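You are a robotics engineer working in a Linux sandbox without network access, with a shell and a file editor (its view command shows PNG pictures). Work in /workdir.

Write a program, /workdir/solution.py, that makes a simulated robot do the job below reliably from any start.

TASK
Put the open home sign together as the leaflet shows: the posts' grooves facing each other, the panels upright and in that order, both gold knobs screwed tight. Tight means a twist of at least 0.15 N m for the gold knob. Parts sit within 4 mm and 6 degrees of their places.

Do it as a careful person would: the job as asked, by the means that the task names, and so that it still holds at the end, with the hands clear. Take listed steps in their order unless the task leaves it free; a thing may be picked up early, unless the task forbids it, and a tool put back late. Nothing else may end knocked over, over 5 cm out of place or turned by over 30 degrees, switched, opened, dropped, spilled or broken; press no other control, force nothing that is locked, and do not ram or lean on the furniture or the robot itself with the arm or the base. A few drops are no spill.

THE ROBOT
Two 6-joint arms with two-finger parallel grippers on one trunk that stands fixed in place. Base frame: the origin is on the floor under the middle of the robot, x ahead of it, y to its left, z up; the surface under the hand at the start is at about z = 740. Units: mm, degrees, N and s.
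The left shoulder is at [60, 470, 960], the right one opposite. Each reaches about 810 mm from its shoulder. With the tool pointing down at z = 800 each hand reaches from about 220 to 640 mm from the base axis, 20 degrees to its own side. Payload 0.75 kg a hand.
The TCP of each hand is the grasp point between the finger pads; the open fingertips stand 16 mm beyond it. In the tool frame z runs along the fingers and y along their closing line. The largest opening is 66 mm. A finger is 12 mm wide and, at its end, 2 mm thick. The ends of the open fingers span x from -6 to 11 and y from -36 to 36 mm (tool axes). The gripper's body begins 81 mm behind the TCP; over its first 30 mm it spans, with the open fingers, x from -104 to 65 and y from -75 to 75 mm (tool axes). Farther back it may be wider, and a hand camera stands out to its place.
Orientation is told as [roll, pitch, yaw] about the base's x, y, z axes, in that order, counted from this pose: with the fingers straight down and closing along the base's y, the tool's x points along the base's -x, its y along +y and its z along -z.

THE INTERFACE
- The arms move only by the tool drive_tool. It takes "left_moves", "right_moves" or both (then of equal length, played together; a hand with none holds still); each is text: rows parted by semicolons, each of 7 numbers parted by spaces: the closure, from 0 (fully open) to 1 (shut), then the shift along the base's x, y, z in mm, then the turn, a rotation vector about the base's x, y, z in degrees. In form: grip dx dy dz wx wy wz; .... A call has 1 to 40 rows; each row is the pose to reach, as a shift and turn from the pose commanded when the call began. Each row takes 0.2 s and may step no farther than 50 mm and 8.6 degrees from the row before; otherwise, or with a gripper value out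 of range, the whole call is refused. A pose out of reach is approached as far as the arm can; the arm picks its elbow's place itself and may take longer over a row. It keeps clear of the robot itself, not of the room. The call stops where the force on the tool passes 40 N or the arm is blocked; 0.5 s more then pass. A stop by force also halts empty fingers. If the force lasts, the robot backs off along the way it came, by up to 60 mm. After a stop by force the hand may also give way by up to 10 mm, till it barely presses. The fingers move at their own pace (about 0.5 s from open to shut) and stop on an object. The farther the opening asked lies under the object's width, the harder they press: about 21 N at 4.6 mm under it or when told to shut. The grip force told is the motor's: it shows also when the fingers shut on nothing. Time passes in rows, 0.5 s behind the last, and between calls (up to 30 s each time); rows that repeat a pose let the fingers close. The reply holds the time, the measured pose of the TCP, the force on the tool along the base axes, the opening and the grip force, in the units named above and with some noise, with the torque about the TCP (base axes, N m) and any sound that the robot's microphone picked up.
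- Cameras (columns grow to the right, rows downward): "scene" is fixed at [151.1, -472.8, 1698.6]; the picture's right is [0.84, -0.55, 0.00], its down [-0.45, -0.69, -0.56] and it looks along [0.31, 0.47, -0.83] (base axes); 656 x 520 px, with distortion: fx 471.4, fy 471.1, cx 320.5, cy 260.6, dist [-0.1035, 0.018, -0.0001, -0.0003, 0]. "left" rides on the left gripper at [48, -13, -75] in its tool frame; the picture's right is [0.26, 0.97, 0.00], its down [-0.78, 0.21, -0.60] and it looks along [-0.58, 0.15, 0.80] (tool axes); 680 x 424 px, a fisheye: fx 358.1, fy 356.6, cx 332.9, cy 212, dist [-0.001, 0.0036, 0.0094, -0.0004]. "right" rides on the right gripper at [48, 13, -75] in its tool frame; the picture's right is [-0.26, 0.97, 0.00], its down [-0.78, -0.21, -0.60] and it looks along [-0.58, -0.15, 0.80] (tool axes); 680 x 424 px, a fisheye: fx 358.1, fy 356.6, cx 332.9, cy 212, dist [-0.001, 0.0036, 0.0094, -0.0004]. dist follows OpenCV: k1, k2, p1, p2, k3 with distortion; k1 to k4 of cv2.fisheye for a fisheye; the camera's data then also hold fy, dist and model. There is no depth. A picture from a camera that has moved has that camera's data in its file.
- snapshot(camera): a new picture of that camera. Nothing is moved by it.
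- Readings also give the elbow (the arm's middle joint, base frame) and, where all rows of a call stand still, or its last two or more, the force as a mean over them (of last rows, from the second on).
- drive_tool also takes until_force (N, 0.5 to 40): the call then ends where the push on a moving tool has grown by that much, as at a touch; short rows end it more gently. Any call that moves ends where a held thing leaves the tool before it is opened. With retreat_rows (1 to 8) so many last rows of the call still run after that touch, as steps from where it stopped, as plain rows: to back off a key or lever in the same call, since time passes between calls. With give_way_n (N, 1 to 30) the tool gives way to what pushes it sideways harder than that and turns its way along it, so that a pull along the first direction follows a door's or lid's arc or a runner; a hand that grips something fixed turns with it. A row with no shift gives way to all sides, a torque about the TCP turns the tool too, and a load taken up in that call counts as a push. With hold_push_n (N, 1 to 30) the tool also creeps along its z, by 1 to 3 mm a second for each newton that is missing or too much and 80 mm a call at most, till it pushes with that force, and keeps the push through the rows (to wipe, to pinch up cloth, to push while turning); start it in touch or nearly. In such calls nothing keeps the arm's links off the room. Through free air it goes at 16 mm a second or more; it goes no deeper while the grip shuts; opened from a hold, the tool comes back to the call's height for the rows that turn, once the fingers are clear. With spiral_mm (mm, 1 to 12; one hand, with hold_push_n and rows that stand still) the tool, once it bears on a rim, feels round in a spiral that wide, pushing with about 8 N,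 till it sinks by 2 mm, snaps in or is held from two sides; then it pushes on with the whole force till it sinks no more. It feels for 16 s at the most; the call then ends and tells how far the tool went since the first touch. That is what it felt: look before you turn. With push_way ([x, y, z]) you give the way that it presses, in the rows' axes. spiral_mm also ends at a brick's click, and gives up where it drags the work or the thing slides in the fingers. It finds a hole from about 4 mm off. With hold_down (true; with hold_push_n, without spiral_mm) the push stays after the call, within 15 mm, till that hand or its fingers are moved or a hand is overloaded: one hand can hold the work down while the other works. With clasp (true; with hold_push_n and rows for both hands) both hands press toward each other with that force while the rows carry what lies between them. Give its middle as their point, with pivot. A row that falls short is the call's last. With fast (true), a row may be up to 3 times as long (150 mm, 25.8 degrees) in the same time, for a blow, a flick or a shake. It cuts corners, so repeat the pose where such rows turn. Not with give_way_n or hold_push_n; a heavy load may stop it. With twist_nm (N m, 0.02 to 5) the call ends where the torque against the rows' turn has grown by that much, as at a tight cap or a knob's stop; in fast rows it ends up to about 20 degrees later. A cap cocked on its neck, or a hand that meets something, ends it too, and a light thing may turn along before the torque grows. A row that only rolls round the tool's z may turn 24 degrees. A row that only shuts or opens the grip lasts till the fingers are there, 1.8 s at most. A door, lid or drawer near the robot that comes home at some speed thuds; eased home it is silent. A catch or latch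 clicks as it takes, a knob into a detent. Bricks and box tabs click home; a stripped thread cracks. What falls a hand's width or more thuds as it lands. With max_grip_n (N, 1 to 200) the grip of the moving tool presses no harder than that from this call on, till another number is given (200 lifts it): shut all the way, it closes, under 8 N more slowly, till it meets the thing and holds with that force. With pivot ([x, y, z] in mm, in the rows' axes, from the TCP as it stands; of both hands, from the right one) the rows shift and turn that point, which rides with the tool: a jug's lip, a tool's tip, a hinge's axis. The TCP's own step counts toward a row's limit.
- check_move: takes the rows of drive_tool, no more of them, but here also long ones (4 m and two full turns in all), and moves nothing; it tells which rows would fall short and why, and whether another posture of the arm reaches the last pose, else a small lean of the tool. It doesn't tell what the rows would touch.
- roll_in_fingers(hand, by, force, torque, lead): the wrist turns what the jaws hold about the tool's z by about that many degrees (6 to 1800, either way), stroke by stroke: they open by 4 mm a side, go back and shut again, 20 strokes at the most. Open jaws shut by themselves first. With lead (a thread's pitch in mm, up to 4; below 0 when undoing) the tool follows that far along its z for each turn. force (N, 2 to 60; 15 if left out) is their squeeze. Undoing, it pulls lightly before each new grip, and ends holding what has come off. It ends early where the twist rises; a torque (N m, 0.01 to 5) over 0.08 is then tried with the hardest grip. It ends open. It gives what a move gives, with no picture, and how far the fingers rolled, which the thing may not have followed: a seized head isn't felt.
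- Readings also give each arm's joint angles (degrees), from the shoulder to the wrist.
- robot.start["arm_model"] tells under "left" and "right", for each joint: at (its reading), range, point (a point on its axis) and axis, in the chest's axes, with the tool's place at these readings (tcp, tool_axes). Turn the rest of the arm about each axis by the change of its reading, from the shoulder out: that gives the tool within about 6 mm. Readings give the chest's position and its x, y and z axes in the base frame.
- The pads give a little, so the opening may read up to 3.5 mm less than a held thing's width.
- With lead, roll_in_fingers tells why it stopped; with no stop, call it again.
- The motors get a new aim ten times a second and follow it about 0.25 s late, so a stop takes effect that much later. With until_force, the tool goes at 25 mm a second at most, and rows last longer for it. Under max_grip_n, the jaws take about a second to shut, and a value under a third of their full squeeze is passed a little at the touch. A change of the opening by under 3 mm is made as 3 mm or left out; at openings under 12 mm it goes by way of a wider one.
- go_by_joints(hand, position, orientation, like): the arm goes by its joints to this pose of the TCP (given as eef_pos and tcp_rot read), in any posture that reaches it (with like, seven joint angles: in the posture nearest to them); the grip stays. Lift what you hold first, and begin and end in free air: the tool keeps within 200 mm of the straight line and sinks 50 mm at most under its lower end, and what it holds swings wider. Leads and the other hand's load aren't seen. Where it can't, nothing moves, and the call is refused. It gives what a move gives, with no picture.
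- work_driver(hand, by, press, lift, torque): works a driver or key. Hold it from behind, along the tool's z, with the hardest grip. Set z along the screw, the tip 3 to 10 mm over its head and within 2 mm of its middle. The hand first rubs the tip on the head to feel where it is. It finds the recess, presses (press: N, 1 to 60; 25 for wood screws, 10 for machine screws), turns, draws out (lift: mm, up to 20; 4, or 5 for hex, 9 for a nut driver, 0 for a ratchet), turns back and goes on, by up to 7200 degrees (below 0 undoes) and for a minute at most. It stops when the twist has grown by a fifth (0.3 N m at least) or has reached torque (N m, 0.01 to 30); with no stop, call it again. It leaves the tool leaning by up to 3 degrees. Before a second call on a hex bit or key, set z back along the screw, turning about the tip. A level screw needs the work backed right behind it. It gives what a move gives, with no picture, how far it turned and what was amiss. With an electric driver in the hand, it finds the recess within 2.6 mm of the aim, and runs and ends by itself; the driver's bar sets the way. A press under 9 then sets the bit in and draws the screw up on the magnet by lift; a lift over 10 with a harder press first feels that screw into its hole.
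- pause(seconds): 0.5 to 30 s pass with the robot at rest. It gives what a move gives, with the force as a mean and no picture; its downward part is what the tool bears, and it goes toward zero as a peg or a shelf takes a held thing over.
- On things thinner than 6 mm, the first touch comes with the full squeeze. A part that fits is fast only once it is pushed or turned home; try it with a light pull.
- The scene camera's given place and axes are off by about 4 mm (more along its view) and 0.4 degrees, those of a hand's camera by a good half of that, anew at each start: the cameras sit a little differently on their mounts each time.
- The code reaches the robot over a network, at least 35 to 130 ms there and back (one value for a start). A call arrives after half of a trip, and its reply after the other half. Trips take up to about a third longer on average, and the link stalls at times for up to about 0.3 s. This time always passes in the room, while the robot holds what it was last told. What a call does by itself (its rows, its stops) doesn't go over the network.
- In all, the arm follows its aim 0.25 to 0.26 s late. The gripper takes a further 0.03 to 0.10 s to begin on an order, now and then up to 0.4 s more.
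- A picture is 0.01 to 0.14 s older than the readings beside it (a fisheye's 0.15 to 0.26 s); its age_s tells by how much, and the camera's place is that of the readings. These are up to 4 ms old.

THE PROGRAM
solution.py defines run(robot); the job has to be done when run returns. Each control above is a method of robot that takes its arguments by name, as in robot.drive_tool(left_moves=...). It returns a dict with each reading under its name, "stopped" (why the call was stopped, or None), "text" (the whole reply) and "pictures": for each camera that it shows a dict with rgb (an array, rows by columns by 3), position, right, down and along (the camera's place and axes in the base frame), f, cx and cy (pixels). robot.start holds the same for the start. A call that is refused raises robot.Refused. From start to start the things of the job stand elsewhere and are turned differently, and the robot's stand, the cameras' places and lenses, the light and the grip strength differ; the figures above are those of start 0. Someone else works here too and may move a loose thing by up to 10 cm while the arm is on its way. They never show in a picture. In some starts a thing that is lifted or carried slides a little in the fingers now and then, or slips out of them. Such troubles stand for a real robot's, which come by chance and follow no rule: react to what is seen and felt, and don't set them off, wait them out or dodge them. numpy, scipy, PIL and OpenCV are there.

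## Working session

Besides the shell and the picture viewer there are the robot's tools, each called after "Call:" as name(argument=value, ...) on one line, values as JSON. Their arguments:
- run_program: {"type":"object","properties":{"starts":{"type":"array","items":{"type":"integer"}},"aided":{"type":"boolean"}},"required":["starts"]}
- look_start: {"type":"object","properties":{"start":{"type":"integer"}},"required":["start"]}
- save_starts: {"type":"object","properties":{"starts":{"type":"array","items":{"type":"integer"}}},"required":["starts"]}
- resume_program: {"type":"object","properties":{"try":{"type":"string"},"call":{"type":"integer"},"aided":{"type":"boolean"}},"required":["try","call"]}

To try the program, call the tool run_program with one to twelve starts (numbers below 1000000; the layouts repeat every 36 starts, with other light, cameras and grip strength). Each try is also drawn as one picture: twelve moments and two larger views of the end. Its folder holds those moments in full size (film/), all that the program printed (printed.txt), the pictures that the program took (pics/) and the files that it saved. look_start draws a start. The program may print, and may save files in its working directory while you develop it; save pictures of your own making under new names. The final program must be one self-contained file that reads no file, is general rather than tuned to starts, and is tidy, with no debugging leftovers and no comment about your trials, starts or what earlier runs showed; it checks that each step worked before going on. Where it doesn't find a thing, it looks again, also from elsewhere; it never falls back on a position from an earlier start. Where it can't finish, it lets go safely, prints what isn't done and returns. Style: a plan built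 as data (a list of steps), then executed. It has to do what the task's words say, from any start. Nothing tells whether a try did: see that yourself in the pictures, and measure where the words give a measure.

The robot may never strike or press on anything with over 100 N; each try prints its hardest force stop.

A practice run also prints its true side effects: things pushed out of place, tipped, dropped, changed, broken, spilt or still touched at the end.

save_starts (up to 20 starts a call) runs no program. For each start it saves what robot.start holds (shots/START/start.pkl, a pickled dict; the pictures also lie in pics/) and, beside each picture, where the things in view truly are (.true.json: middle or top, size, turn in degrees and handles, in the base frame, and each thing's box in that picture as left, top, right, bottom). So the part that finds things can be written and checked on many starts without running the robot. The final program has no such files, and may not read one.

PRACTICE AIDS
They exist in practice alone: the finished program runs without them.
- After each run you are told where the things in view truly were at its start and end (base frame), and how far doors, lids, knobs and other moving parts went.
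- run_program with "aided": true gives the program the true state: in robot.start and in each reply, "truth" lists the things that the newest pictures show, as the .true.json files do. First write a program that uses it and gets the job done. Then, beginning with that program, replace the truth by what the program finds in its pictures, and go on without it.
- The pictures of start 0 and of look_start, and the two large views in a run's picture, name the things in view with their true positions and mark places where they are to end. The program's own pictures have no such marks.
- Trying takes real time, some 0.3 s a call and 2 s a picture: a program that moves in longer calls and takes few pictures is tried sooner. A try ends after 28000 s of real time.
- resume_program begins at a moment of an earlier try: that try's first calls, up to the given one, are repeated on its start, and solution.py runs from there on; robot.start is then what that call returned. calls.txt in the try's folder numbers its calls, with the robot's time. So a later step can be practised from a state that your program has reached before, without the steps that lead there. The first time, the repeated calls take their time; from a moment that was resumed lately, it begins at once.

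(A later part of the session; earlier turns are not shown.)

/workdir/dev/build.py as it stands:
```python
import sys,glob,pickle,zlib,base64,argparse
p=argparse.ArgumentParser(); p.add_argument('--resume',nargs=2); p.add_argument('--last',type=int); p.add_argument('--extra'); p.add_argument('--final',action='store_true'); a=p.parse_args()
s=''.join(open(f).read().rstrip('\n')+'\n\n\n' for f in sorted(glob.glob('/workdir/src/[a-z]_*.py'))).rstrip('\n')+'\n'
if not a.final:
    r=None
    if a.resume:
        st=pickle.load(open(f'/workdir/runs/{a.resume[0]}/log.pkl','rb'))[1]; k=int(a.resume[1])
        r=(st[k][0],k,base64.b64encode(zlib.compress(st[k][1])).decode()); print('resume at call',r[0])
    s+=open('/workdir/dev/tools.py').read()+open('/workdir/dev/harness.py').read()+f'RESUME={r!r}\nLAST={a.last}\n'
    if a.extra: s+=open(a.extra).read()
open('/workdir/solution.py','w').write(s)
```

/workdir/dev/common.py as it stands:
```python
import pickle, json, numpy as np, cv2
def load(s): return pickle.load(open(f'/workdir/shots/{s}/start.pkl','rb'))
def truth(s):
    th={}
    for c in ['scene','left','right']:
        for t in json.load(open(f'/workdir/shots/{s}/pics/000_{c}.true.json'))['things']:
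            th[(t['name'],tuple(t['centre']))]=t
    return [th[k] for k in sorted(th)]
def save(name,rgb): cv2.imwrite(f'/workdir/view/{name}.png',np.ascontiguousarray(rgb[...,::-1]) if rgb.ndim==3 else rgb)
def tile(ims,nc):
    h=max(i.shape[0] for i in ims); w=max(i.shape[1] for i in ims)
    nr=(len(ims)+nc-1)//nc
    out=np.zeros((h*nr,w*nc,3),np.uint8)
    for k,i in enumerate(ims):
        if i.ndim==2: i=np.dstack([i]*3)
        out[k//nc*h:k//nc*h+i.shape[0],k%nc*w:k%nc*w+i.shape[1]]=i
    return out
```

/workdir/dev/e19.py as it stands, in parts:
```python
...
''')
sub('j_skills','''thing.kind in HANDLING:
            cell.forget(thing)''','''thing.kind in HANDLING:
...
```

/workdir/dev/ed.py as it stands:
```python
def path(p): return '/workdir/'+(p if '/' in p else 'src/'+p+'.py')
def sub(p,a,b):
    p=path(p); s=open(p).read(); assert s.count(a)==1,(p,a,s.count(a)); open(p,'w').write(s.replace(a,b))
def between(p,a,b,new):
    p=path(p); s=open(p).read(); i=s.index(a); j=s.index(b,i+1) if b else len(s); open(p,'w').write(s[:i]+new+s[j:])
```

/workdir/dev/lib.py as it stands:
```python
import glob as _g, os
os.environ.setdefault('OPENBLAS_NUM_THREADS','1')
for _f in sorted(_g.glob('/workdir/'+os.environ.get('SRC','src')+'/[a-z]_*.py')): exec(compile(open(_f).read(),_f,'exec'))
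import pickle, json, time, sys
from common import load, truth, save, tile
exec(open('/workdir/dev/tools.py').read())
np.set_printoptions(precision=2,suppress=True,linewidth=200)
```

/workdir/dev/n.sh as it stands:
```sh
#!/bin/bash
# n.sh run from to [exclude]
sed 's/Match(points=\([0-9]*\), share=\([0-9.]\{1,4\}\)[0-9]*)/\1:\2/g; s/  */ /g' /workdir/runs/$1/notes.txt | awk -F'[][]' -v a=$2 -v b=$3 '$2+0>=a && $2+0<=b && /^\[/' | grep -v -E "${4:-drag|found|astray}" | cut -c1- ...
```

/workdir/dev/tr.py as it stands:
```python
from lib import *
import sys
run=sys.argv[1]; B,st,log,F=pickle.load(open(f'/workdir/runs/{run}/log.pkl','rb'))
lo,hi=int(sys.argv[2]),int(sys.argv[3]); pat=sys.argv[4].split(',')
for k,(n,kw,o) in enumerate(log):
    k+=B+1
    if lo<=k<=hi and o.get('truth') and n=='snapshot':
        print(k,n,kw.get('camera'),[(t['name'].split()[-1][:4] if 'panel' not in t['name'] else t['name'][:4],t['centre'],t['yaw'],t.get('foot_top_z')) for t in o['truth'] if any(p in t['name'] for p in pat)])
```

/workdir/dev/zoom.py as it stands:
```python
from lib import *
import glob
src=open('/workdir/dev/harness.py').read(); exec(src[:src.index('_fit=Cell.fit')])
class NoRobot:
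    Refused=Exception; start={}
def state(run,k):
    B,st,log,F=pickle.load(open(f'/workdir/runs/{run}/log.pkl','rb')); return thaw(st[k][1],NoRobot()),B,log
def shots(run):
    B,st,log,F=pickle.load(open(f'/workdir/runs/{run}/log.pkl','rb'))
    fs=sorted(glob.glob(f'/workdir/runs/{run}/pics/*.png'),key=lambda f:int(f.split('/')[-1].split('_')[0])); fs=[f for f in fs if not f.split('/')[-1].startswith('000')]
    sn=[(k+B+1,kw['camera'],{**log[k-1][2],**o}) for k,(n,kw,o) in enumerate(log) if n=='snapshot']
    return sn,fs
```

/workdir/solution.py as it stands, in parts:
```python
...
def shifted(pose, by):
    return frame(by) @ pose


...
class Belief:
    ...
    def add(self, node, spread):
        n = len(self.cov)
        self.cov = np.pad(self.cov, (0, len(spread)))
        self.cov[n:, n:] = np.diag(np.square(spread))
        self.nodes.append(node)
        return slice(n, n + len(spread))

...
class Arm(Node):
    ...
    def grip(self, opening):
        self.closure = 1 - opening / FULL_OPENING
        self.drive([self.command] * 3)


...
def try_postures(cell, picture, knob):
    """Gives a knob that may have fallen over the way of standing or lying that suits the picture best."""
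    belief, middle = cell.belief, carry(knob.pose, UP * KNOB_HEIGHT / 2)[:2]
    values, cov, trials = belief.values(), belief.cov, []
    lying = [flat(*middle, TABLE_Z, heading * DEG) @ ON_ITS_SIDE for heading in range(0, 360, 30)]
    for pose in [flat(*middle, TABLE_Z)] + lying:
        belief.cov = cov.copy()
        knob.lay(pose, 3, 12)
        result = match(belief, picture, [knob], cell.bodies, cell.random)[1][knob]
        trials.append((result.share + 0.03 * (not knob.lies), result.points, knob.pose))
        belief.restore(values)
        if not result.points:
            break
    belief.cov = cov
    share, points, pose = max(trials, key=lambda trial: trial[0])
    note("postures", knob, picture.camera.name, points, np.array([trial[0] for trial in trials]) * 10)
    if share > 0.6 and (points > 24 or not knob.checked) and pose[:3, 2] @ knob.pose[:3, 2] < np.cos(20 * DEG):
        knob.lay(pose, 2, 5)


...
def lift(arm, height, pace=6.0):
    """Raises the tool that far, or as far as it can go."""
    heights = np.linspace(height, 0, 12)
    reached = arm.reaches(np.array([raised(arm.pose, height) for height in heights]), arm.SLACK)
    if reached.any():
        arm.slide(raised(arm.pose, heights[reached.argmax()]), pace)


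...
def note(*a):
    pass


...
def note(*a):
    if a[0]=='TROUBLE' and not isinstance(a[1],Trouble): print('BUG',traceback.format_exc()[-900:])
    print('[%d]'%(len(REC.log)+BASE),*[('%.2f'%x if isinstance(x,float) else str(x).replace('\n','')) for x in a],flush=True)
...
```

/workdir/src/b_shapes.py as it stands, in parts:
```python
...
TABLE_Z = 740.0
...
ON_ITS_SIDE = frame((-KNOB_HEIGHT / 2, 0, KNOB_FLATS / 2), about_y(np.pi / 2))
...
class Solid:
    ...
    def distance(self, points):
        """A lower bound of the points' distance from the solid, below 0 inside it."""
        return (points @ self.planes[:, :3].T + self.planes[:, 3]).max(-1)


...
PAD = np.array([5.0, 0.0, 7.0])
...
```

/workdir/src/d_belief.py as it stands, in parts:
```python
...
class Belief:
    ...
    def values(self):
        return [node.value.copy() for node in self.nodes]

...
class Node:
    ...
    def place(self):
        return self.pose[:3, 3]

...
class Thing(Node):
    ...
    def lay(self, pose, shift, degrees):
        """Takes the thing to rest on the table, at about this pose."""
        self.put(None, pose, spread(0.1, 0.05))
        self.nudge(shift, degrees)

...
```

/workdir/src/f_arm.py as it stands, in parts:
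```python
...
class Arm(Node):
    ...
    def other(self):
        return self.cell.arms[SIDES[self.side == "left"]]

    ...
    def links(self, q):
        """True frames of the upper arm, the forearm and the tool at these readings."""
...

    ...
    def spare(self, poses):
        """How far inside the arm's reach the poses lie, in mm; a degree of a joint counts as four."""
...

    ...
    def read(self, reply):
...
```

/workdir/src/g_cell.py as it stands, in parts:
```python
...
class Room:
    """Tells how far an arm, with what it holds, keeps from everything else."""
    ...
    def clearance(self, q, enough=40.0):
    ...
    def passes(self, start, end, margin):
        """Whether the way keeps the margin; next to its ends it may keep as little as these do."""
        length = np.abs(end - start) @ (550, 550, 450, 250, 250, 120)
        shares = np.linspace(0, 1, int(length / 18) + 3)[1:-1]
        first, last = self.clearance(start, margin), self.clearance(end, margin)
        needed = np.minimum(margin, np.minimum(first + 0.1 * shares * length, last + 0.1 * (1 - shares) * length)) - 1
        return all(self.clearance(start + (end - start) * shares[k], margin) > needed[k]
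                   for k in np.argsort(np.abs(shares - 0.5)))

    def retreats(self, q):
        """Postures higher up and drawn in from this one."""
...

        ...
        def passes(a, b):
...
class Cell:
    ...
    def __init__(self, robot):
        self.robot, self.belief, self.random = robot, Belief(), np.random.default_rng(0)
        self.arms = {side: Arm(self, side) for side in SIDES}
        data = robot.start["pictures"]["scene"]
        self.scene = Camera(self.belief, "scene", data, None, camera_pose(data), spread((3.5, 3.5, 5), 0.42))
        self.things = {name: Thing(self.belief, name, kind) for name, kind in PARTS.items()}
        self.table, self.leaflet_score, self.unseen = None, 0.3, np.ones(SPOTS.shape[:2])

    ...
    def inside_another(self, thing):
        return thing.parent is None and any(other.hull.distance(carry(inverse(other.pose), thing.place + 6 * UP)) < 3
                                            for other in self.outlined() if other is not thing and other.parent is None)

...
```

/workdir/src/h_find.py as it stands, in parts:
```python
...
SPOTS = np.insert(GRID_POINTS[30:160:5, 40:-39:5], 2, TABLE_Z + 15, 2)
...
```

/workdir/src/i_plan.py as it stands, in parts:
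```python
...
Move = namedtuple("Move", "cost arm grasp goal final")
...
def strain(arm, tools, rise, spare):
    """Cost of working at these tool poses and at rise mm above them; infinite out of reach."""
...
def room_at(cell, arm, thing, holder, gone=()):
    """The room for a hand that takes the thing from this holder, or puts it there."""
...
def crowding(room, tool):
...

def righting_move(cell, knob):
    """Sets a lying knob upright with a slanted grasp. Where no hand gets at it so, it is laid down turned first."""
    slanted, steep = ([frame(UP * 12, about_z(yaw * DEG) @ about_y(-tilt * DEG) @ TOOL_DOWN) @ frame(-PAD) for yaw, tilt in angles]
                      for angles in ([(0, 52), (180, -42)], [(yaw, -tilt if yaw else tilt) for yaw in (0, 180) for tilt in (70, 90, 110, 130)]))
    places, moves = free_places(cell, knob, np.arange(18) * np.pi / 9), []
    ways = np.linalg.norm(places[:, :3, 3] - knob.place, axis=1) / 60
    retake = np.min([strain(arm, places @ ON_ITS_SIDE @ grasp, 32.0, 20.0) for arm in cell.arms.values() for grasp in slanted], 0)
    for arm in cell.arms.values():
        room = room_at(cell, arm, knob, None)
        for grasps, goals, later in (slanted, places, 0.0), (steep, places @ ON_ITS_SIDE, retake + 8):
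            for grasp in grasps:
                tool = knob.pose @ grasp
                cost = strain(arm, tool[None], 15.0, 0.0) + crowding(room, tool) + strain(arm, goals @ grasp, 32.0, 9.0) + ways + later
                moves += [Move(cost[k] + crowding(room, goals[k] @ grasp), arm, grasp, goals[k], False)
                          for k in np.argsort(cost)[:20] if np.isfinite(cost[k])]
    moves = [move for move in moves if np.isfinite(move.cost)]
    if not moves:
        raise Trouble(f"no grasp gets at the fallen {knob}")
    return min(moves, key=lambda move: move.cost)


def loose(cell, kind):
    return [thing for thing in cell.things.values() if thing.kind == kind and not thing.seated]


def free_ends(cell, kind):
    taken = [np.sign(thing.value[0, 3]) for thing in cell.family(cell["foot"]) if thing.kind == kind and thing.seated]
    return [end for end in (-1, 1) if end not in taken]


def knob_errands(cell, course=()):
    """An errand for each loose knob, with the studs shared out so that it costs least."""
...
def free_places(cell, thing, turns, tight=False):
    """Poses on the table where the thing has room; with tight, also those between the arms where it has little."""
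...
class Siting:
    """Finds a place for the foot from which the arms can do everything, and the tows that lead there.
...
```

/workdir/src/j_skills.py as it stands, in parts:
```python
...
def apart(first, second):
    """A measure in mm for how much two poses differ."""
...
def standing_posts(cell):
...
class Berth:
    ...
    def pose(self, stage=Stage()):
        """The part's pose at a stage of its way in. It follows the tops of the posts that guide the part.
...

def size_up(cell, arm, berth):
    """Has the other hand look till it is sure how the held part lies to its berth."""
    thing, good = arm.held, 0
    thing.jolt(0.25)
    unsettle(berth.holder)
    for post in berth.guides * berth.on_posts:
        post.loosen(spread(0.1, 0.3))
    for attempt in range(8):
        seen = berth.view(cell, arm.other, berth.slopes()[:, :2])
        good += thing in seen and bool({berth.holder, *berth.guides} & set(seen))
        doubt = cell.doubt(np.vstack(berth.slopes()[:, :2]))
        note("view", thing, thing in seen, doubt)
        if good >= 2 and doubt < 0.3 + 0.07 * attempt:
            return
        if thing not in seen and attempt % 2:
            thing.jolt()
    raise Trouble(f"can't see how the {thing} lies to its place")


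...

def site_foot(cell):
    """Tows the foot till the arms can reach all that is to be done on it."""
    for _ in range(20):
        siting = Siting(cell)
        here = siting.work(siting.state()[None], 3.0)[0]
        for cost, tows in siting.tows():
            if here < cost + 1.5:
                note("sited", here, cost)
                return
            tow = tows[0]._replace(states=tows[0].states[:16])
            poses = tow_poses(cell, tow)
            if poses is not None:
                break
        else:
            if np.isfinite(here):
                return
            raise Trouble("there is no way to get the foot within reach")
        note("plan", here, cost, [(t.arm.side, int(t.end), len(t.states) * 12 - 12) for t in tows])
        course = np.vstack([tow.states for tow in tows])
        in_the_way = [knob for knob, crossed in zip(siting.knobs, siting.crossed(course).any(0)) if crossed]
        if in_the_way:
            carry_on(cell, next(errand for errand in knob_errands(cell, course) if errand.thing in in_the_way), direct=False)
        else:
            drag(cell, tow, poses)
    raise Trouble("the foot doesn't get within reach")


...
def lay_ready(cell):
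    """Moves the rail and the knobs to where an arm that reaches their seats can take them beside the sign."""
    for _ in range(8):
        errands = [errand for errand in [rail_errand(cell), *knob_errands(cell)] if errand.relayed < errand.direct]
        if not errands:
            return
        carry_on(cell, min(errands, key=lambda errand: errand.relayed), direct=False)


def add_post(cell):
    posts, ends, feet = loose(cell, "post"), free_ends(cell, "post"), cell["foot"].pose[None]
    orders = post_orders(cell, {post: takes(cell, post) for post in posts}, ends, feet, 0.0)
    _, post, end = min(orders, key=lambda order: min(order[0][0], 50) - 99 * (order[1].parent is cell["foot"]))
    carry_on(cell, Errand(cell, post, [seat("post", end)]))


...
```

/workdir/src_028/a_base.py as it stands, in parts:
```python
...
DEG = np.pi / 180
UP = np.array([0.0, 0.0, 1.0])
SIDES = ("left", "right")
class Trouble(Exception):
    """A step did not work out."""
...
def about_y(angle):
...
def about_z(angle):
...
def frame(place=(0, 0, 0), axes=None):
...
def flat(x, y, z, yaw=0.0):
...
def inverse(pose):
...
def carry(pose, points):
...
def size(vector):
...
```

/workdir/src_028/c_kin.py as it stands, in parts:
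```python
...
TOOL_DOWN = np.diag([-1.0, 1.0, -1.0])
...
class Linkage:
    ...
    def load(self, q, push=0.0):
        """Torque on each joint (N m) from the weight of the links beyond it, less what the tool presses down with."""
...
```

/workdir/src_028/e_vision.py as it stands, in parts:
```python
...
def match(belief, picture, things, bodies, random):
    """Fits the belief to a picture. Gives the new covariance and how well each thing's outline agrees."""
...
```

```bash
cd /workdir; grep -A8 BUG runs/029_start116/notes.txt | tail -4| cut -c1-150; for s in 104 107 115 119 120 121; do echo "== $s"; bash dev/n.sh 029_start$s 0 999 "drag|astray|jolted|err|postures|found (stand|block|foot|rail|leaf)|cpu|lea[lf]|STEP" | cut -c1-150| head -32; done; cd dev; python tr.py 029_start123 0 80 foot | cut -c1-90 | awk '{k=$5$6; if(k!=p) print; p=k}'
```

```text
    k=next(k for k in ok if room.clearance(arm.joints(tools[k]))>8)
StopIteration

[52] TROUBLE 
== 104
[4] found first knob 0.96 False
[19] found second knob 0.91 False
[45] stas 1.7,-8.3,0.6/0 | blob 3.4,-6.7,0.1/-0 | foof 3.0,-7.4,-0.0/0 | rair 3.9,-6.5,0.0/-0 | firk 3.1,-7.6,0.4/0 | seck 2.3,-7.1,0.4/0 | firp 3.1,-
[52] last look first knob True 0.03
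[56] gripped first knob 22.30 0.48 lean 0.00
[60] DROP first knob [339.6 -91.1 760.2] [-0. -0.9 0.5]
[61] FORGET first knob
[82] found first knob 0.83 False
[85] right first knob 1.94 right arm tilt 52.00 [ 340.3 -126.4 751.4] [ 0.1 1. -0. ] [340. -90. 740.] [0. 0. 1.]
[88] FORGET first knob
[88] found first knob 0.87 False
[91] FORGET first knob
[91] found first knob 0.74 False
[91] FORGET second knob
[91] found second knob 0.74 False
[91] AFTER first knob True False [ 339.2 -163.4 740. ] [([336.0, -159.0, 754.0], 0), ([338.0, -129.0, 754.0], 137)]
[94] FORGET first knob
[98] last look second knob True 0.67
[103] gripped second knob 22.30 0.85 lean 0.00
[106] found first knob 0.61 False
[108] DROP second knob [ 340.2 -178.7 809.5] [0. 0.2 1. ]
[109] FORGET second knob
[119] found second knob 0.77 False
[127] right second knob 0.73 right arm tilt 42.00 [ 324.5 -278.3 751.5] [-0. 1. 0.] [ 310. -270. 740.] [0. 0. 1.]
[135] last look second knob True 0.56
[138] gripped second knob 23.90 0.57 lean 0.00
[155] FORGET second knob
[155] TROUBLE the second knob doesn't stand
[174] found second knob 0.95 False
[177] AFTER second knob True False [ 310. -271. 740.] [([308.0, -265.0, 754.0], 0), ([337.0, -109.0, 751.0], 91)]
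== 107
[4] found first knob 0.98 False
[6] found second knob 0.97 False
[39] stas 5.9,1.4,0.5/0 | blob 4.6,2.7,0.1/1 | foof 5.3,2.9,-0.1/0 | rair 4.5,3.2,0.0/-0 | firk 5.3,3.5,0.4/0 | seck 5.1,3.1,0.5/0 | firp 4.5,3.0,0.7/
[47] last look first knob True 0.22
[51] gripped first knob 22.40 1.32 lean 0.00
[55] DROP first knob [520. 90.7 761.6] [-0. 0.9 0.5]
[56] FORGET first knob
[60] TROUBLE no clear way back for the left arm
[63] TROUBLE no clear way back for the left arm
[70] found first knob 0.99 False
[78] right first knob 8.99 left arm tilt 90.00 [514.1 176.2 751.5] [ 0.2 -1. -0. ] [533.6 185. 751.5] [-0.9 -0.3 0. ]
[85] last look first knob True 0.30
[89] gripped first knob 22.40 0.57 lean 0.00
[109] right first knob 8.34 left arm tilt 70.00 [535.3 186.6 751.5] [-0.9 -0.3 -0. ] [531.1 189.3 751.5] [-0.8 -0.6 0. ]
[116] last look first knob True 0.47
[123] gripped first knob 22.40 0.70 lean 0.00
[143] right first knob 8.34 left arm tilt 70.00 [533.3 190.6 751.5] [-0.7 -0.7 0. ] [531.1 189.3 751.5] [-0.8 -0.6 0. ]
[150] last look first knob True 12.60
[158] right first knob 8.34 left arm tilt 70.00 [534.6 188.2 751.5] [-0.8 -0.6 -0. ] [531.1 189.3 751.5] [-0.8 -0.6 0. ]
[165] last look first knob True 0.25
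[170] gripped first knob 22.40 1.81 lean 0.00
[187] right first knob 8.34 left arm tilt 70.00 [533.1 190.7 751.5] [-0.7 -0.7 -0. ] [531.1 189.3 751.5] [-0.8 -0.6 0. ]
[194] last look first knob True 3.39
[198] gripped first knob 22.40 1.46 lean 0.00
[215] right first knob 8.30 left arm tilt 70.00 [531.9 187.7 751.5] [-0.8 -0.6 -0. ] [533.6 185. 751.5] [-0.9 -0.3 0. ]
[222] last look first knob True 0.18
[226] gripped first knob 22.40 0.89 lean 0.00
[243] right first knob 8.31 left arm tilt 70.00 [533.9 183.8 751.5] [-0.9 -0.3 -0. ] [533.6 185. 751.5] [-0.9 -0.3 0. ]
[250] last look first knob True 0.44
[255] gripped first knob 22.40 0.31 lean 0.00
[278] right first knob 8.33 left arm tilt 70.00 [535.4 185.6 751.5] [-0.9 -0.3 -0. ] [533.6 185. 751.5] [-0.9 -0.3 0. ]
[285] last look first knob True 0.31
== 115
[4] found first knob 0.95 False
[4] found second knob 0.92 False
[48] FORGET rail
[57] blob 2.0,-2.3,0.1/-0 | foof 1.9,-2.8,-0.2/-0 | rair 1.8,-1.1,0.0/0 | firk 2.3,-2.5,0.5/0 | seck 2.5,-2.3,0.5/0 | firp 1.3,-2.1,0.7/-0 | secp 1.4,
[64] last look first knob True 0.46
[68] gripped first knob 23.70 0.60 lean 0.00
[72] DROP first knob [551.2 151.3 761.3] [-0. 0.9 0.5]
[73] FORGET first knob
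[80] found first knob 0.97 False
[88] right first knob 0.36 left arm tilt 52.00 [527.5 151. 751.5] [ 0.5 0.9 -0. ] [520. 150. 740.] [0. 0. 1.]
[95] last look first knob True 0.45
[101] gripped first knob 22.30 0.49 lean 0.00
[118] FORGET first knob
[118] TROUBLE the first knob doesn't stand
[125] found first knob 0.96 False
[134] AFTER first knob True False [520.1 149.9 740. ] [([517.0, 154.0, 754.0], 0), ([579.0, -62.0, 754.0], 0)]
[142] last look second knob True 0.13
[151] gripped second knob 22.50 1.53 lean 0.00
[155] DROP second knob [579.1 -90.1 807.8] [ 0.2 -0. 1. ]
[156] FORGET second knob
[163] found second knob 0.98 False
[171] right second knob 8.32 right arm tilt 90.00 [ 508.4 -148.4 751.5] [-1. -0.2 0. ] [ 531.1 -159.3 751.5] [-0.8 0.6 0. ]
[178] last look second knob True 17.87
[183] right second knob 8.32 right arm tilt 90.00 [ 507.6 -151.2 751.5] [-1. 0. 0.] [ 531.1 -159.3 751.5] [-0.8 0.6 0. ]
[190] last look second knob True 0.19
[194] gripped second knob 22.30 1.22 lean 0.00
[211] right second knob 8.30 right arm tilt 70.00 [ 531.3 -158. 751.5] [-0.8 0.6 -0. ] [ 533.6 -145. 751.5] [-0.9 -0.3 0. ]
[219] last look second knob True 0.20
[224] gripped second knob 22.30 1.16 lean 0.00
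[241] right second knob 8.33 right arm tilt 70.00 [ 535.2 -143.5 751.5] [-0.9 -0.3 -0. ] [ 564.5 -150. 751.5] [-1. 0. 0.]
[248] last look second knob True 0.45
[253] gripped second knob 22.30 0.60 lean 0.00
== 119
[4] found first knob 0.97 False
[4] found second knob 0.96 False
[46] last look first knob True 0.27
[49] gripped first knob 23.70 1.77 lean 0.00
[54] DROP first knob [398.6 150.2 761.8] [-0.9 -0. 0.5]
[55] FORGET first knob
[96] found first knob 0.84 False
[99] TROUBLE no grasp gets at the fallen first knob
[109] right first knob 3.98 left arm tilt 42.00 [383.4 183.8 751.5] [-0.6 -0.8 -0. ] [430. 150. 740.] [0. 0. 1.]
[116] last look first knob True 0.57
[120] gripped first knob 22.30 0.43 lean 0.00
[132] stuck -13.03 [ 3. -1.3 7.1 -0.2 -0.6 -0. ]
[141] AFTER first knob True False [434. 148.5 740. ] [([436.0, 148.0, 754.0], 0), ([560.0, 217.0, 754.0], 0)]
[149] last look second knob True 0.11
[153] gripped second knob 23.50 1.55 lean 0.00
[157] DROP second knob [550.6 211.7 807.1] [ 0. -0.2 1. ]
[158] FORGET second knob
[166] found second knob 0.94 False
[174] right second knob 1.26 left arm tilt 52.00 [535.5 310.2 751.5] [-0.1 1. -0. ] [550. 300. 740.] [0. 0. 1.]
[181] last look second knob True 0.46
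[185] gripped second knob 22.10 1.05 lean 0.00
[202] FORGET second knob
[202] TROUBLE the second knob doesn't stand
[209] found second knob 0.95 False
[217] AFTER second knob True False [551.1 299. 740. ] [([436.0, 148.0, 754.0], 0), ([554.0, 298.0, 754.0], 0)]
== 120
[4] found first knob 0.63 False
[15] found second knob 0.59 False
[50] last look first knob True 0.28
[53] gripped first knob 23.70 1.14 lean 0.00
[58] DROP first knob [ 608.2 -239.9 762.1] [-0.9 0. 0.5]
[59] FORGET first knob
[78] found first knob 0.99 False
[84] right first knob 9.79 right arm tilt 90.00 [ 534.4 -229.2 751.5] [ 1. -0. -0.] [ 594.5 -240. 751.5] [-1. 0. 0.]
[91] last look first knob True 0.11
[98] gripped first knob 22.10 0.35 lean 0.00
[116] right first knob 8.29 right arm tilt 70.00 [ 597.2 -239.9 751.5] [-1. 0. -0.] [ 623.6 -245. 751.5] [-0.9 0.3 0. ]
[123] last look first knob True 0.40
[126] gripped first knob 22.10 1.07 lean 0.00
[143] right first knob 2.00 right arm tilt 52.00 [ 627.3 -245.9 751.5] [-0.9 0.3 -0. ] [ 610. -210. 740.] [0. 0. 1.]
[150] last look first knob True 0.47
[153] gripped first knob 22.10 1.35 lean 0.00
[174] AFTER first knob True False [ 612.6 -209.5 740. ] [([509.0, -201.0, 754.0], 0), ([612.0, -211.0, 754.0], 0)]
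[181] last look second knob True 0.31
[184] gripped second knob 22.10 0.31 lean 0.00
[188] DROP second knob [ 519.3 -210.1 809.1] [-0.1 -0.1 1. ]
[189] FORGET second knob
[218] found second knob 0.99 False
[221] right second knob 11.12 right arm tilt 70.00 [ 608.4 -146. 751.5] [-0.9 -0.5 -0. ] [ 564.5 -210. 751.5] [-1. 0. 0.]
[228] last look second knob True 0.64
[235] gripped second knob 22.10 0.66 lean 0.00
[252] right second knob 0.37 right arm tilt 52.00 [ 569.2 -207.9 751.5] [-1. -0. 0.] [ 550. -210. 740.] [0. 0. 1.]
[260] last look second knob True 0.21
[263] gripped second knob 22.10 1.91 lean 0.00
[281] FORGET second knob
[281] TROUBLE the second knob doesn't stand
[306] found second knob 0.95 False
[309] right second knob 8.82 right arm tilt 70.00 [ 558.4 -202.6 751.5] [-0.7 -0.7 -0. ] [ 564.5 -210. 751.5] [-1. 0. 0.]
== 121
[4] found first knob 0.93 False
[4] found second knob 0.74 False
[51] last look first knob True 0.31
[56] gripped first knob 23.80 0.86 lean 0.00
[60] DROP first knob [ 518.6 -120.9 761.9] [ 0. -0.9 0.5]
[61] FORGET first knob
[68] found first knob 0.96 False
[76] right first knob 8.52 right arm tilt 90.00 [ 560.3 -189.5 751.5] [-0.8 0.7 -0. ] [ 564.5 -180. 751.5] [-1. 0. 0.]
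[83] last look first knob True 1.26
[86] gripped first knob 22.20 0.99 lean 0.00
[103] right first knob 8.28 right arm tilt 70.00 [ 568.3 -177.5 751.5] [-1. -0. -0.] [ 594.5 -180. 751.5] [-1. 0. 0.]
[110] last look first knob True 0.51
[117] gripped first knob 22.20 0.51 lean 0.00
[134] right first knob 8.35 right arm tilt 70.00 [ 597.5 -178.2 751.5] [-1. 0. -0.] [ 594.5 -180. 751.5] [-1. 0. 0.]
[141] last look first knob True 0.27
[147] gripped first knob 22.20 0.62 lean 0.00
[164] right first knob 8.33 right arm tilt 70.00 [ 596.4 -178.6 751.5] [-1. 0. -0.] [ 593.6 -185. 751.5] [-0.9 0.3 0. ]
[171] last look first knob True 0.32
[176] gripped first knob 22.20 0.91 lean 0.00
[193] right first knob 8.33 right arm tilt 70.00 [ 595.5 -183.9 751.5] [-0.9 0.3 -0. ] [ 594.5 -180. 751.5] [-1. 0. 0.]
[200] last look first knob True 0.43
[206] gripped first knob 22.20 0.95 lean 0.00
[223] right first knob 8.33 right arm tilt 70.00 [ 595.8 -179.5 751.5] [-1. -0. -0.] [ 593.6 -185. 751.5] [-0.9 0.3 0. ]
[230] last look first knob True 0.14
[237] gripped first knob 22.20 1.62 lean 0.00
[254] right first knob 2.22 right arm tilt 42.00 [ 596.8 -182.9 751.5] [-0.9 0.3 -0. ] [ 580. -150. 740.] [0. 0. 1.]
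[261] last look first knob True 0.62
[264] gripped first knob 22.20 1.67 lean 0.00
[280] FORGET first knob
[280] TROUBLE the first knob doesn't stand
[286] found first knob 0.90 False
[293] AFTER first knob True False [ 581. -149.9 740. ] [([342.0, 165.0, 754.0], 0), ([585.0, -149.0, 754.0], 0)]
4 snapshot scene [('foot', [364.0, -29.0, 752.0], -63.0, [740.0, 764.0])]
31 snapshot right [('foot', [431.0, -59.0, 752.0], -66.0, [740.0, 764.0])]
```

```bash
cd /workdir; bash dev/n.sh 029_start115 56 136 "drag|err|found (stand|block|foot|rail|leaf)|cpu|lea[lf]|STEP" | cut -c1-150| head -50;  bash dev/n.sh 029_start115 0 56 "drag|err|cpu|lea[lf]|STEP" | cut -c1-150| grep -E "rail"; cd dev; python tr.py 029_start115 0 60 rail | cut -c1-90 | awk '{k=$5$6; if(k!=p) print; p=k}'
```

```text
[57] blob 2.0,-2.3,0.1/-0 | foof 1.9,-2.8,-0.2/-0 | rair 1.8,-1.1,0.0/0 | firk 2.3,-2.5,0.5/0 | seck 2.5,-2.3,0.5/0 | firp 1.3,-2.1,0.7/-0 | secp 1.4,
[64] last look first knob True 0.46
[68] gripped first knob 23.70 0.60 lean 0.00
[72] DROP first knob [551.2 151.3 761.3] [-0. 0.9 0.5]
[73] FORGET first knob
[80] postures first knob scene 22 [5.6 6. 6.4 8.6 6.8 3.8 4.2 5.4 8.4 7.4 7.4 4.8 5.4]
[80] found first knob 0.97 False
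[85] postures first knob left 43 [4.1 5.4 8.5 8.7 9.1 5.4 3.2 5. 5.8 5.1 3.3 4.5 5.8]
[88] postures first knob left 42 [4.3 4.9 8.8 8.3 6.2 4.7 4.3 4.6 5.3 5.9 5.5 4. 5.7]
[88] right first knob 0.36 left arm tilt 52.00 [527.5 151. 751.5] [ 0.5 0.9 -0. ] [520. 150. 740.] [0. 0. 1.]
[91] postures first knob left 79 [4.9 5.8 9.1 9.6 9.4 5.6 3.3 4.6 4.4 4.5 5.2 4.4 5. ]
[91] jolted block 70:0.75 69:0.98 [-1. -0.3 0. -0. -0. 0.1]
[95] postures first knob left 68 [4.9 4.7 8.8 9.4 9.2 4. 4.7 3.6 3.6 4.1 4.2 3.8 3.8]
[95] last look first knob True 0.45
[101] gripped first knob 22.30 0.49 lean 0.00
[108] astray left [blue panel] seen 2
[118] postures first knob left 94 [8.9 1.3 3. 3.7 4.1 3.6 3.7 2.4 4.4 2.6 3.8 3.3 3.1]
[118] astray left [foot, blue panel] seen 3
[118] FORGET first knob
[118] TROUBLE the first knob doesn't stand
[125] postures first knob scene 22 [9.4 4.7 6.1 5.7 6.8 8.1 7. 5.5 5. 5.6 6.7 9.5 6.3]
[125] found first knob 0.96 False
[130] postures first knob right 9 [10.3 9. 0. ]
[134] postures first knob left 45 [10.1 8.8 3.3 3.3 4.6 8.5 8. 8.1 5.8 3.2 4.1 8.1 8.9]
[134] AFTER first knob True False [520.1 149.9 740. ] [([517.0, 154.0, 754.0], 0), ([579.0, -62.0, 754.0], 0)]
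[4] astray scene [rail] seen 0
[6] found rail 0.60 False
[13] astray left [rail] seen 9
[13] astray left [rail] seen 0
[13] astray left [rail] seen 0
[13] found rail 0.46 True
[19] astray left [rail, white panel, foot] seen 4
[22] astray left [rail] seen 4
[30] jolted rail 74:0.04 59:0.86 [-9.6 1.6 -0. 0. -0. -0.4]
[39] astray right [rail] seen 3
[42] astray right [rail] seen 4
[45] astray right [rail] seen 5
[48] astray right [rail] seen 5
[48] FORGET rail
4 snapshot scene [('rail', [382.0, 337.0, 746.0], 147.0, [740.0, 752.0])]
```

```bash
cd /workdir/dev; cat > moves.py <<'E'
from lib import *
import glob
for d in sorted(glob.glob('/workdir/runs/%s_*'%sys.argv[1])):
    B,st,log,F=pickle.load(open(d+'/log.pkl','rb')); last={}; 
    for k,(n,kw,o) in enumerate(log):
        for t in (o.get('truth') or []) if n=='snapshot' else []:
            if 'knob' in t['name'] or 'post' in t['name'] and 'block' not in t['name'] or 'panel' in t['name'] and 'stand' not in t['name']: continue
            c=np.array(t['centre'])
            if t['name'] in last:
                k0,c0=last[t['name']]
                if size(c-c0)>12 and c[2]<757 and c0[2]<757 or 'leaf' in t['name'] and size(c-c0)>3:
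                    near=min(size(np.array(log[j][2][s+'_eef_pos'])-c0) for j in range(k0,k+1) for s in SIDES if s+'_eef_pos' in log[j][2])
                    shut=any(log[j][2].get(s+'_gripper_width',66)<3 for j in range(k0,k+1) for s in SIDES)
                    if not (shut and 'foot' in t['name']): print(d[-12:],t['name'],k0+1,k+1,(c-c0)[:2],'step',max(j for j in st if j!='end' and st[j][0]<=k))
            last[t['name']]=(k,c)
E
python moves.py '02[0-9]'
```

```text
Traceback (most recent call last):
  File "/workdir/dev/moves.py", line 4, in <module>
    B,st,log,F=pickle.load(open(d+'/log.pkl','rb')); last={};
                           ~~~~^^^^^^^^^^^^^^^^^^^
FileNotFoundError: [Errno 2] No such file or directory: '/workdir/runs/021_start8/log.pkl'
```

```bash
cd /workdir/dev; sed -i "s/^for d in sorted(glob.glob('\/workdir\/runs\/%s_\*'%sys.argv\[1\])):/for d in [f[:-8] for f in sorted(glob.glob('\/workdir\/runs\/%s_*\/log.pkl'%sys.argv[1]))]:/" moves.py; python moves.py '02[0-9]'; python - <<'E'
from zoom import *
for run,call,side,stt in [('029_start115',118,'left',2),('029_start119',202,'left',3),('029_start107',60,'left',1)]:
    cell,B,log=state(run,stt); o=log[call-2][2]
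    for a in cell.arms.values(): a.read(o)
    arm=cell.arms[side]; room=Room(arm); print(run,arm.place,arm.opening,arm.q/DEG,'spare',arm.spare(arm.pose),'clear',room.clearance(arm.q))
    for q in room.retreats(arm.q)[1:]: print('  ',arm.links(q)[2][:3,3],(q-arm.q)/DEG,room.passes(arm.q,q,22),np.array([room.clearance(arm.q+(q-arm.q)*s) for s in (.1,.2,.4,.7,1)]))
E
```

```text
/024_start21 black sign foot 28 31 [ 76. -19.] step 0
/028_start24 white top rail 66 87 [54. 37.] step 3
029_start123 black sign foot 28 31 [ 67. -30.] step 0
029_start115 [526.1 179.6 781.5] 65.9 [-16.9  52.4  76.1 -55.7  62.3 121.1] spare 66.60734826283567 clear 15.67715951287812
   [526.1 179.6 831.5] [-0.  -6.   0.8  2.1  2.7 -4.9] False [15.5 15.3 19.6 29.1 40. ]
   [526.1 179.6 901.5] [ -0.  -13.   -0.9   4.9   7.6 -12.6] False [15.4 19.2 40.  40.  40. ]
   [459.1 199.9 901.5] [  0.1 -24.9  20.8   1.7   2.2  -3.8] False [19.6 20.7 40.  39.6 34.7]
   [ 487.8  191.2 1001.5] [  0.  -27.6   4.3   7.1  13.3 -20.4] False [19.1 40.  40.  40.  40. ]
   [382.5 223.2 981.5] [  0.3 -45.6  35.3   3.9   5.8  -9.2] False [19.8 40.  39.4 40.  40. ]
   [ 382.5  223.2 1081.5] [  0.3 -51.7  22.8   8.   16.9 -24.6] False [31.4 40.  40.  40.  40. ]
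   [439.9 205.7 801.5] [  0.2 -15.1  27.5  -6.1  -5.7  12.7] False [16.7  9.  11.8 10.3 23.9]
   [ 258.1  261.  1061.5] [  1.1 -75.4  50.5   7.5  15.1 -21. ] False [40.  40.  38.4 40.  40. ]
029_start119 [546.4 329.3 781.5] 65.9 [  1.3  46.1  90.2 -65.3  58.3 125. ] spare 91.6096813838992 clear 16.843539445733654
   [546.4 329.3 831.5] [ 0.  -6.6  0.9  3.1  2.5 -6. ] False [17.1 17.3 19.7 29.2 40. ]
   [546.4 329.3 901.5] [  0.  -14.4  -0.6   7.3   7.2 -15. ] False [18.3 19.4 40.  40.  40. ]
   [476.4 327.7 901.5] [  0.  -25.1  18.3   3.6   3.   -7.1] False [16.9 21.9 40.  40.  40. ]
   [ 506.4  328.4 1001.5] [  0.  -29.5   3.3  11.1  13.5 -25.2] False [18.9 40.  40.  40.  40. ]
   [396.4 325.9 981.5] [  0.  -46.7  31.1   7.5   7.5 -15.6] False [21.4 40.  40.  40.  40. ]
   [ 396.4  325.9 1081.5] [  0.1 -53.5  18.4  13.2  18.8 -32.6] False [32.3 40.  40.  40.  40. ]
   [456.4 327.3 801.5] [  0.  -13.4  24.3  -6.9  -4.   12.3] False [14.  13.7 13.1 19.1 40. ]
   [ 266.5  323.  1061.5] [  0.1 -78.3  43.3  13.1  18.8 -32.4] False [40. 40. 40. 40. 40.]
029_start107 [520.5 147.7 845. ] 50.2 [-23.7  40.9  81.  -49.4  53.1 -80.8] spare 101.75465145877092 clear -7.339926999483726
   [520.5 147.7 895. ] [-0.  -4.8 -1.9  3.7  4.2 -6.3] False [-7.2 -7.  -6.9 -6.9  3. ]
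   [520.5 147.7 965. ] [ -0.1  -9.7  -7.4   8.   11.4 -15.1] False [-6.4 -5.6  0.1 15.4 40. ]
   [456.4 175.9 965. ] [  0.1 -22.7  13.8   4.8   5.8  -8.3] False [-4.6 -6.5 -5.4  8.4 40. ]
   [ 483.9  163.8 1065. ] [  0.  -21.2  -8.1  11.4  20.4 -24.1] False [-6.1 -3.3 19.1 40.  40. ]
   [ 383.1  208.  1045. ] [  0.4 -41.7  23.6   8.3  12.4 -15.6] False [-5.1 -3.8 15.6 40.  40. ]
   [ 383.1  208.  1145. ] [  0.3 -43.    5.9  12.6  26.5 -29. ] False [-4.8  7.9 40.  40.  40. ]
   [438.1 183.9 865. ] [  0.3 -16.   25.3  -6.4  -5.1  10.2] False [-3.8 -6.3 -2.5 -5.5 -7.1]
   [ 264.1  260.2 1125. ] [  1.3 -67.8  33.   12.   25.3 -26.8] False [-4.5  8.2 40.  40.  40. ]
```

```bash
cd /workdir/dev; cat > e20.py <<'E'
from ed import *
between('i_plan','def righting_move(cell, knob):','def loose(cell, kind):','''def righting_move(cell, knob):
    """Sets a lying knob upright with a slanted grasp. Where no hand gets at it so, it is laid down turned first."""
    def grasp(tilt):
        return frame(UP * 12, about_z(np.pi * (tilt < 0)) @ about_y(-tilt * DEG) @ TOOL_DOWN) @ frame(-PAD)

    def efforts(arm, tools, spare):
        costs = strain(arm, tools, 25.0, spare)
        for k in np.flatnonzero(np.isfinite(costs)):
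            costs[k] += 3 * crowding(rooms[arm], tools[k])
        return costs

    rooms = {arm: room_at(cell, arm, knob, None) for arm in cell.arms.values()}
    places = free_places(cell, knob, np.arange(13) * 2 * np.pi / 13)
    places = places[np.argsort(np.linalg.norm(places[:, :3, 3] - knob.place, axis=1), kind="stable")[:900:3]]
    ways = np.linalg.norm(places[:, :3, 3] - knob.place, axis=1) / 100
    slants = (52, -42)
    for tilts, goals in (slants, places), ((70, -70, 90, -90, 110, -110, 130, -130), places @ ON_ITS_SIDE):
        if tilts is not slants:
            ways += np.min([efforts(arm, goals @ grasp(tilt), 20.0) for arm in rooms for tilt in slants], 0)
        moves = []
        for arm, tilt in itertools.product(rooms, tilts):
            costs = efforts(arm, knob.pose[None] @ grasp(tilt), 0.0) + ways
            if np.isfinite(costs).any():
                costs += efforts(arm, goals @ grasp(tilt), 9.0)
                moves += [Move(cost, arm, grasp(tilt), goal, False) for cost, goal in zip(costs, goals) if np.isfinite(cost)]
        if moves:
            return min(moves, key=lambda move: move.cost)
    raise Trouble(f"no grasp gets at the fallen {knob}")


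''')
sub('g_cell','''        needed = np.minimum(margin, np.minimum(first + 0.1 * shares * length, last + 0.1 * (1 - shares) * length)) - 1
''','''        leaving, coming = first + 0.1 * np.maximum(shares * length - 80, 0), last + 0.1 * (1 - shares) * length
        needed = np.minimum(margin, np.minimum(leaving, coming)) - 1
''')
sub('g_cell','''        return thing.parent is None and any(other.hull.distance(carry(inverse(other.pose), thing.place + 6 * UP)) < 3
''','''        middle = carry(thing.pose, thing.hull.middle)[:2]
        return thing.parent is None and any(other.hull.distance(carry(inverse(other.pose), (*middle, TABLE_Z + 6))) < 3
''')
# ---- a foot that is moved after it was sited
sub('g_cell','self.table, self.leaflet_score, self.unseen = None, 0.3, np.ones(SPOTS.shape[:2])','self.table, self.site, self.leaflet_score, self.unseen = None, None, 0.3, np.ones(SPOTS.shape[:2])')
sub('j_skills','''        siting = Siting(cell)
''','''        siting, cell.site = Siting(cell), cell["foot"].pose
''')
sub('j_skills','''def site_foot(cell):''','''def off_site(cell):
    """Whether the bare foot has been moved from the place that was chosen for it."""
    return not standing_posts(cell) and apart(cell.site, cell["foot"].pose) > 20


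def site_foot(cell):''')
sub('j_skills','''        size_up(cell, arm, berth)
        hover,''','''        size_up(cell, arm, berth)
        if berth.holder is cell["foot"] and off_site(cell):
            raise Trouble("the foot has been moved")
        hover,''')
sub('j_skills','''    for _ in range(8):
        errands = [''','''    for _ in range(8):
        if off_site(cell):
            site_foot(cell)
        errands = [''')
sub('j_skills','''def add_post(cell):
''','''def add_post(cell):
    if off_site(cell):
        lay_ready(cell)
''')
E
python e20.py; python - <<'E'
from zoom import *
import time
for run in ['028_start0','028_start25','028_start6']:
  for stepno in (3,11):
    cell,B,log=state(run,stepno)
    for t in cell.things.values(): t.may_lie=False
    k=loose(cell,'knob')[0]; p=k.place.copy(); out=[]; t0=time.time()
    for h in range(0,360,45):
        k.lay(flat(p[0],p[1],TABLE_Z,h*DEG)@ON_ITS_SIDE,2,5)
        try:
            m=righting_move(cell,k); out.append('%d:%s%.0f/%.0f'%(h,m.arm.side[0],np.arccos(-m.grasp[2,2])/DEG,m.cost))
            if m.goal[2,2]<.5: k.lay(m.goal,2,5); m=righting_move(cell,k); out[-1]+='>%.0f'%(np.arccos(-m.grasp[2,2])/DEG)
        except Trouble as e: out.append('%d:-'%h)
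    print(run,stepno,p[:2].round(),*out,'%.1fs'%((time.time()-t0)/8))
E
for s in 104 107 115 119 120 121; do grep -h "postures" ../runs/029_start$s/notes.txt; done | python -c "
import sys,re,numpy as np
R=[]
for l in sys.stdin:
    m=re.match(r'\[(\d+)\] postures \w+ knob (\w+) (\d+) \[(.*)\]',l); a=np.array(m[4].split(),float)
    if len(a)==13 and m[2]!='scene':
        k=a[1:].argmax(); opp=max(a[1+(k+j)%12] for j in range(3,10)); R.append((int(m[3]),a[0],a[1:].max(),opp))
R=np.array(R); ly=R[:,2]>R[:,1]
print('standing',[tuple(r[:3].tolist()) for r in R[~ly]]); print('lying n',ly.sum(),'closest upright',[tuple(r.tolist()) for r in R[ly][np.argsort(R[ly,2]-R[ly,1])[:6]]],'closest other',[tuple(r.tolist()) for r in R[ly][np.argsort(R[ly,2]-R[ly,3])[:8]]])"
```

```text
028_start0 3 [581. 299.] 0:l90/0>42 45:l90/0>52 90:l42/2 135:l42/0 180:l52/0 225:l70/0>42 270:l90/0>42 315:l90/0>52 0.8s
028_start0 11 [581. 299.] 0:l90/0>52 45:l90/0>52 90:l52/0 135:l52/0 180:l52/0 225:l42/1 270:l90/0>52 315:l90/0>52 0.6s
028_start25 3 [521. 390.] 0:l70/0>52 45:l52/0 90:l52/0 135:l52/0 180:l70/0>42 225:l52/2 270:l52/2 315:l52/3 0.2s
028_start25 11 [519. 389.] 0:l70/0>52 45:l52/0 90:l52/0 135:l52/0 180:l70/0>52 225:l52/0 270:l42/0 315:l52/1 0.2s
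028_start6 3 [364. 186.] 0:l130/0>52 45:l130/5>42 90:l42/4 135:l70/0>52 180:l42/3 225:- 270:l130/4>42 315:l90/0>52 0.5s
028_start6 11 [364. 186.] 0:l130/0>52 45:l130/5>52 90:l42/4 135:- 180:l42/3 225:- 270:l130/4>52 315:l110/4>52 0.5s
standing [(61.0, 8.8, 6.5), (65.0, 6.9, 4.6), (73.0, 6.9, 4.7), (59.0, 6.2, 5.9), (61.0, 5.4, 5.0), (61.0, 5.2, 5.0), (53.0, 6.7, 6.4), (61.0, 7.0, 6.9), (94.0, 8.9, 4.4), (45.0, 10.1, 8.9), (64.0, 8.6, 5.7), (50.0, 9.1, 8.0), (62.0, 9.3, 7.5), (31.0, 0.3, 0.0), (27.0, 0.3, 0.0), (67.0, 9.4, 5.8), (55.0, 6.3, 5.3), (69.0, 9.4, 3.6), (50.0, 6.9, 5.9), (62.0, 7.7, 5.6), (70.0, 9.6, 3.9), (65.0, 7.7, 6.4), (13.0, 0.3, 0.0), (62.0, 9.8, 4.3), (44.0, 9.2, 8.3), (69.0, 9.9, 7.0), (53.0, 9.2, 8.2), (62.0, 8.7, 6.4), (44.0, 10.1, 9.3), (50.0, 10.1, 9.5), (56.0, 9.1, 7.3), (58.0, 8.9, 6.9)]
lying n 177 closest upright [(67.0, 5.5, 6.0, 5.7), (43.0, 7.6, 8.4, 8.2), (54.0, 6.3, 7.2, 6.5), (60.0, 5.4, 6.5, 5.5), (62.0, 5.0, 6.1, 4.1), (45.0, 0.7, 1.8, 1.8)] closest other [(45.0, 0.7, 1.8, 1.8), (28.0, 4.4, 8.9, 8.8), (32.0, 4.5, 8.1, 8.0), (55.0, 1.7, 3.1, 3.0), (25.0, 4.8, 7.6, 7.4), (55.0, 3.6, 5.6, 5.4), (49.0, 4.6, 5.7, 5.5), (33.0, 4.3, 6.4, 6.2)]
```

```bash
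cd /workdir/dev; python - <<'E'
from ed import *
sub('h_find','''    if share > 0.6 and (points > 24 or not knob.checked) and pose''','''    clear = share > 0.75 and points > 35 if knob.checked else share > 0.6
    if clear and pose''')
E
cat > x_mishaps.py <<'E'
_size_up=size_up; _set_on_stud=set_on_stud; FAKED=set()
def size_up(cell,arm,berth):
    _size_up(cell,arm,berth); kind=berth.thing.kind
    if berth.holder is cell['foot'] and kind not in FAKED:
        if kind=='post': FAKED.add(kind); cell.site=shifted(cell.site,(30,0,0)); note('FAKE moved foot')
        if kind==['white panel','blue panel','red panel'][int(abs(cell.robot.start['left_eef_pos'][0]))%3] or kind=='rail': FAKED.add(kind); raise Trouble('FAKE')
def set_on_stud(cell,arm,place):
    if 'drop' not in FAKED:
        FAKED.add('drop'); lift(arm,25); note('FAKE drop',arm.held.place); arm.grip(50); arm.grip(0); raise Trouble('FAKE drop')
    return _set_on_stud(cell,arm,place)
E
cd ..; python dev/build.py --extra dev/x_mishaps.py; python -c "
import importlib.util
s=importlib.util.spec_from_file_location('s','solution.py');m=importlib.util.module_from_spec(s);s.loader.exec_module(m)"; rm -rf src_030; cp -r src src_030
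```

```text
(no output)
```

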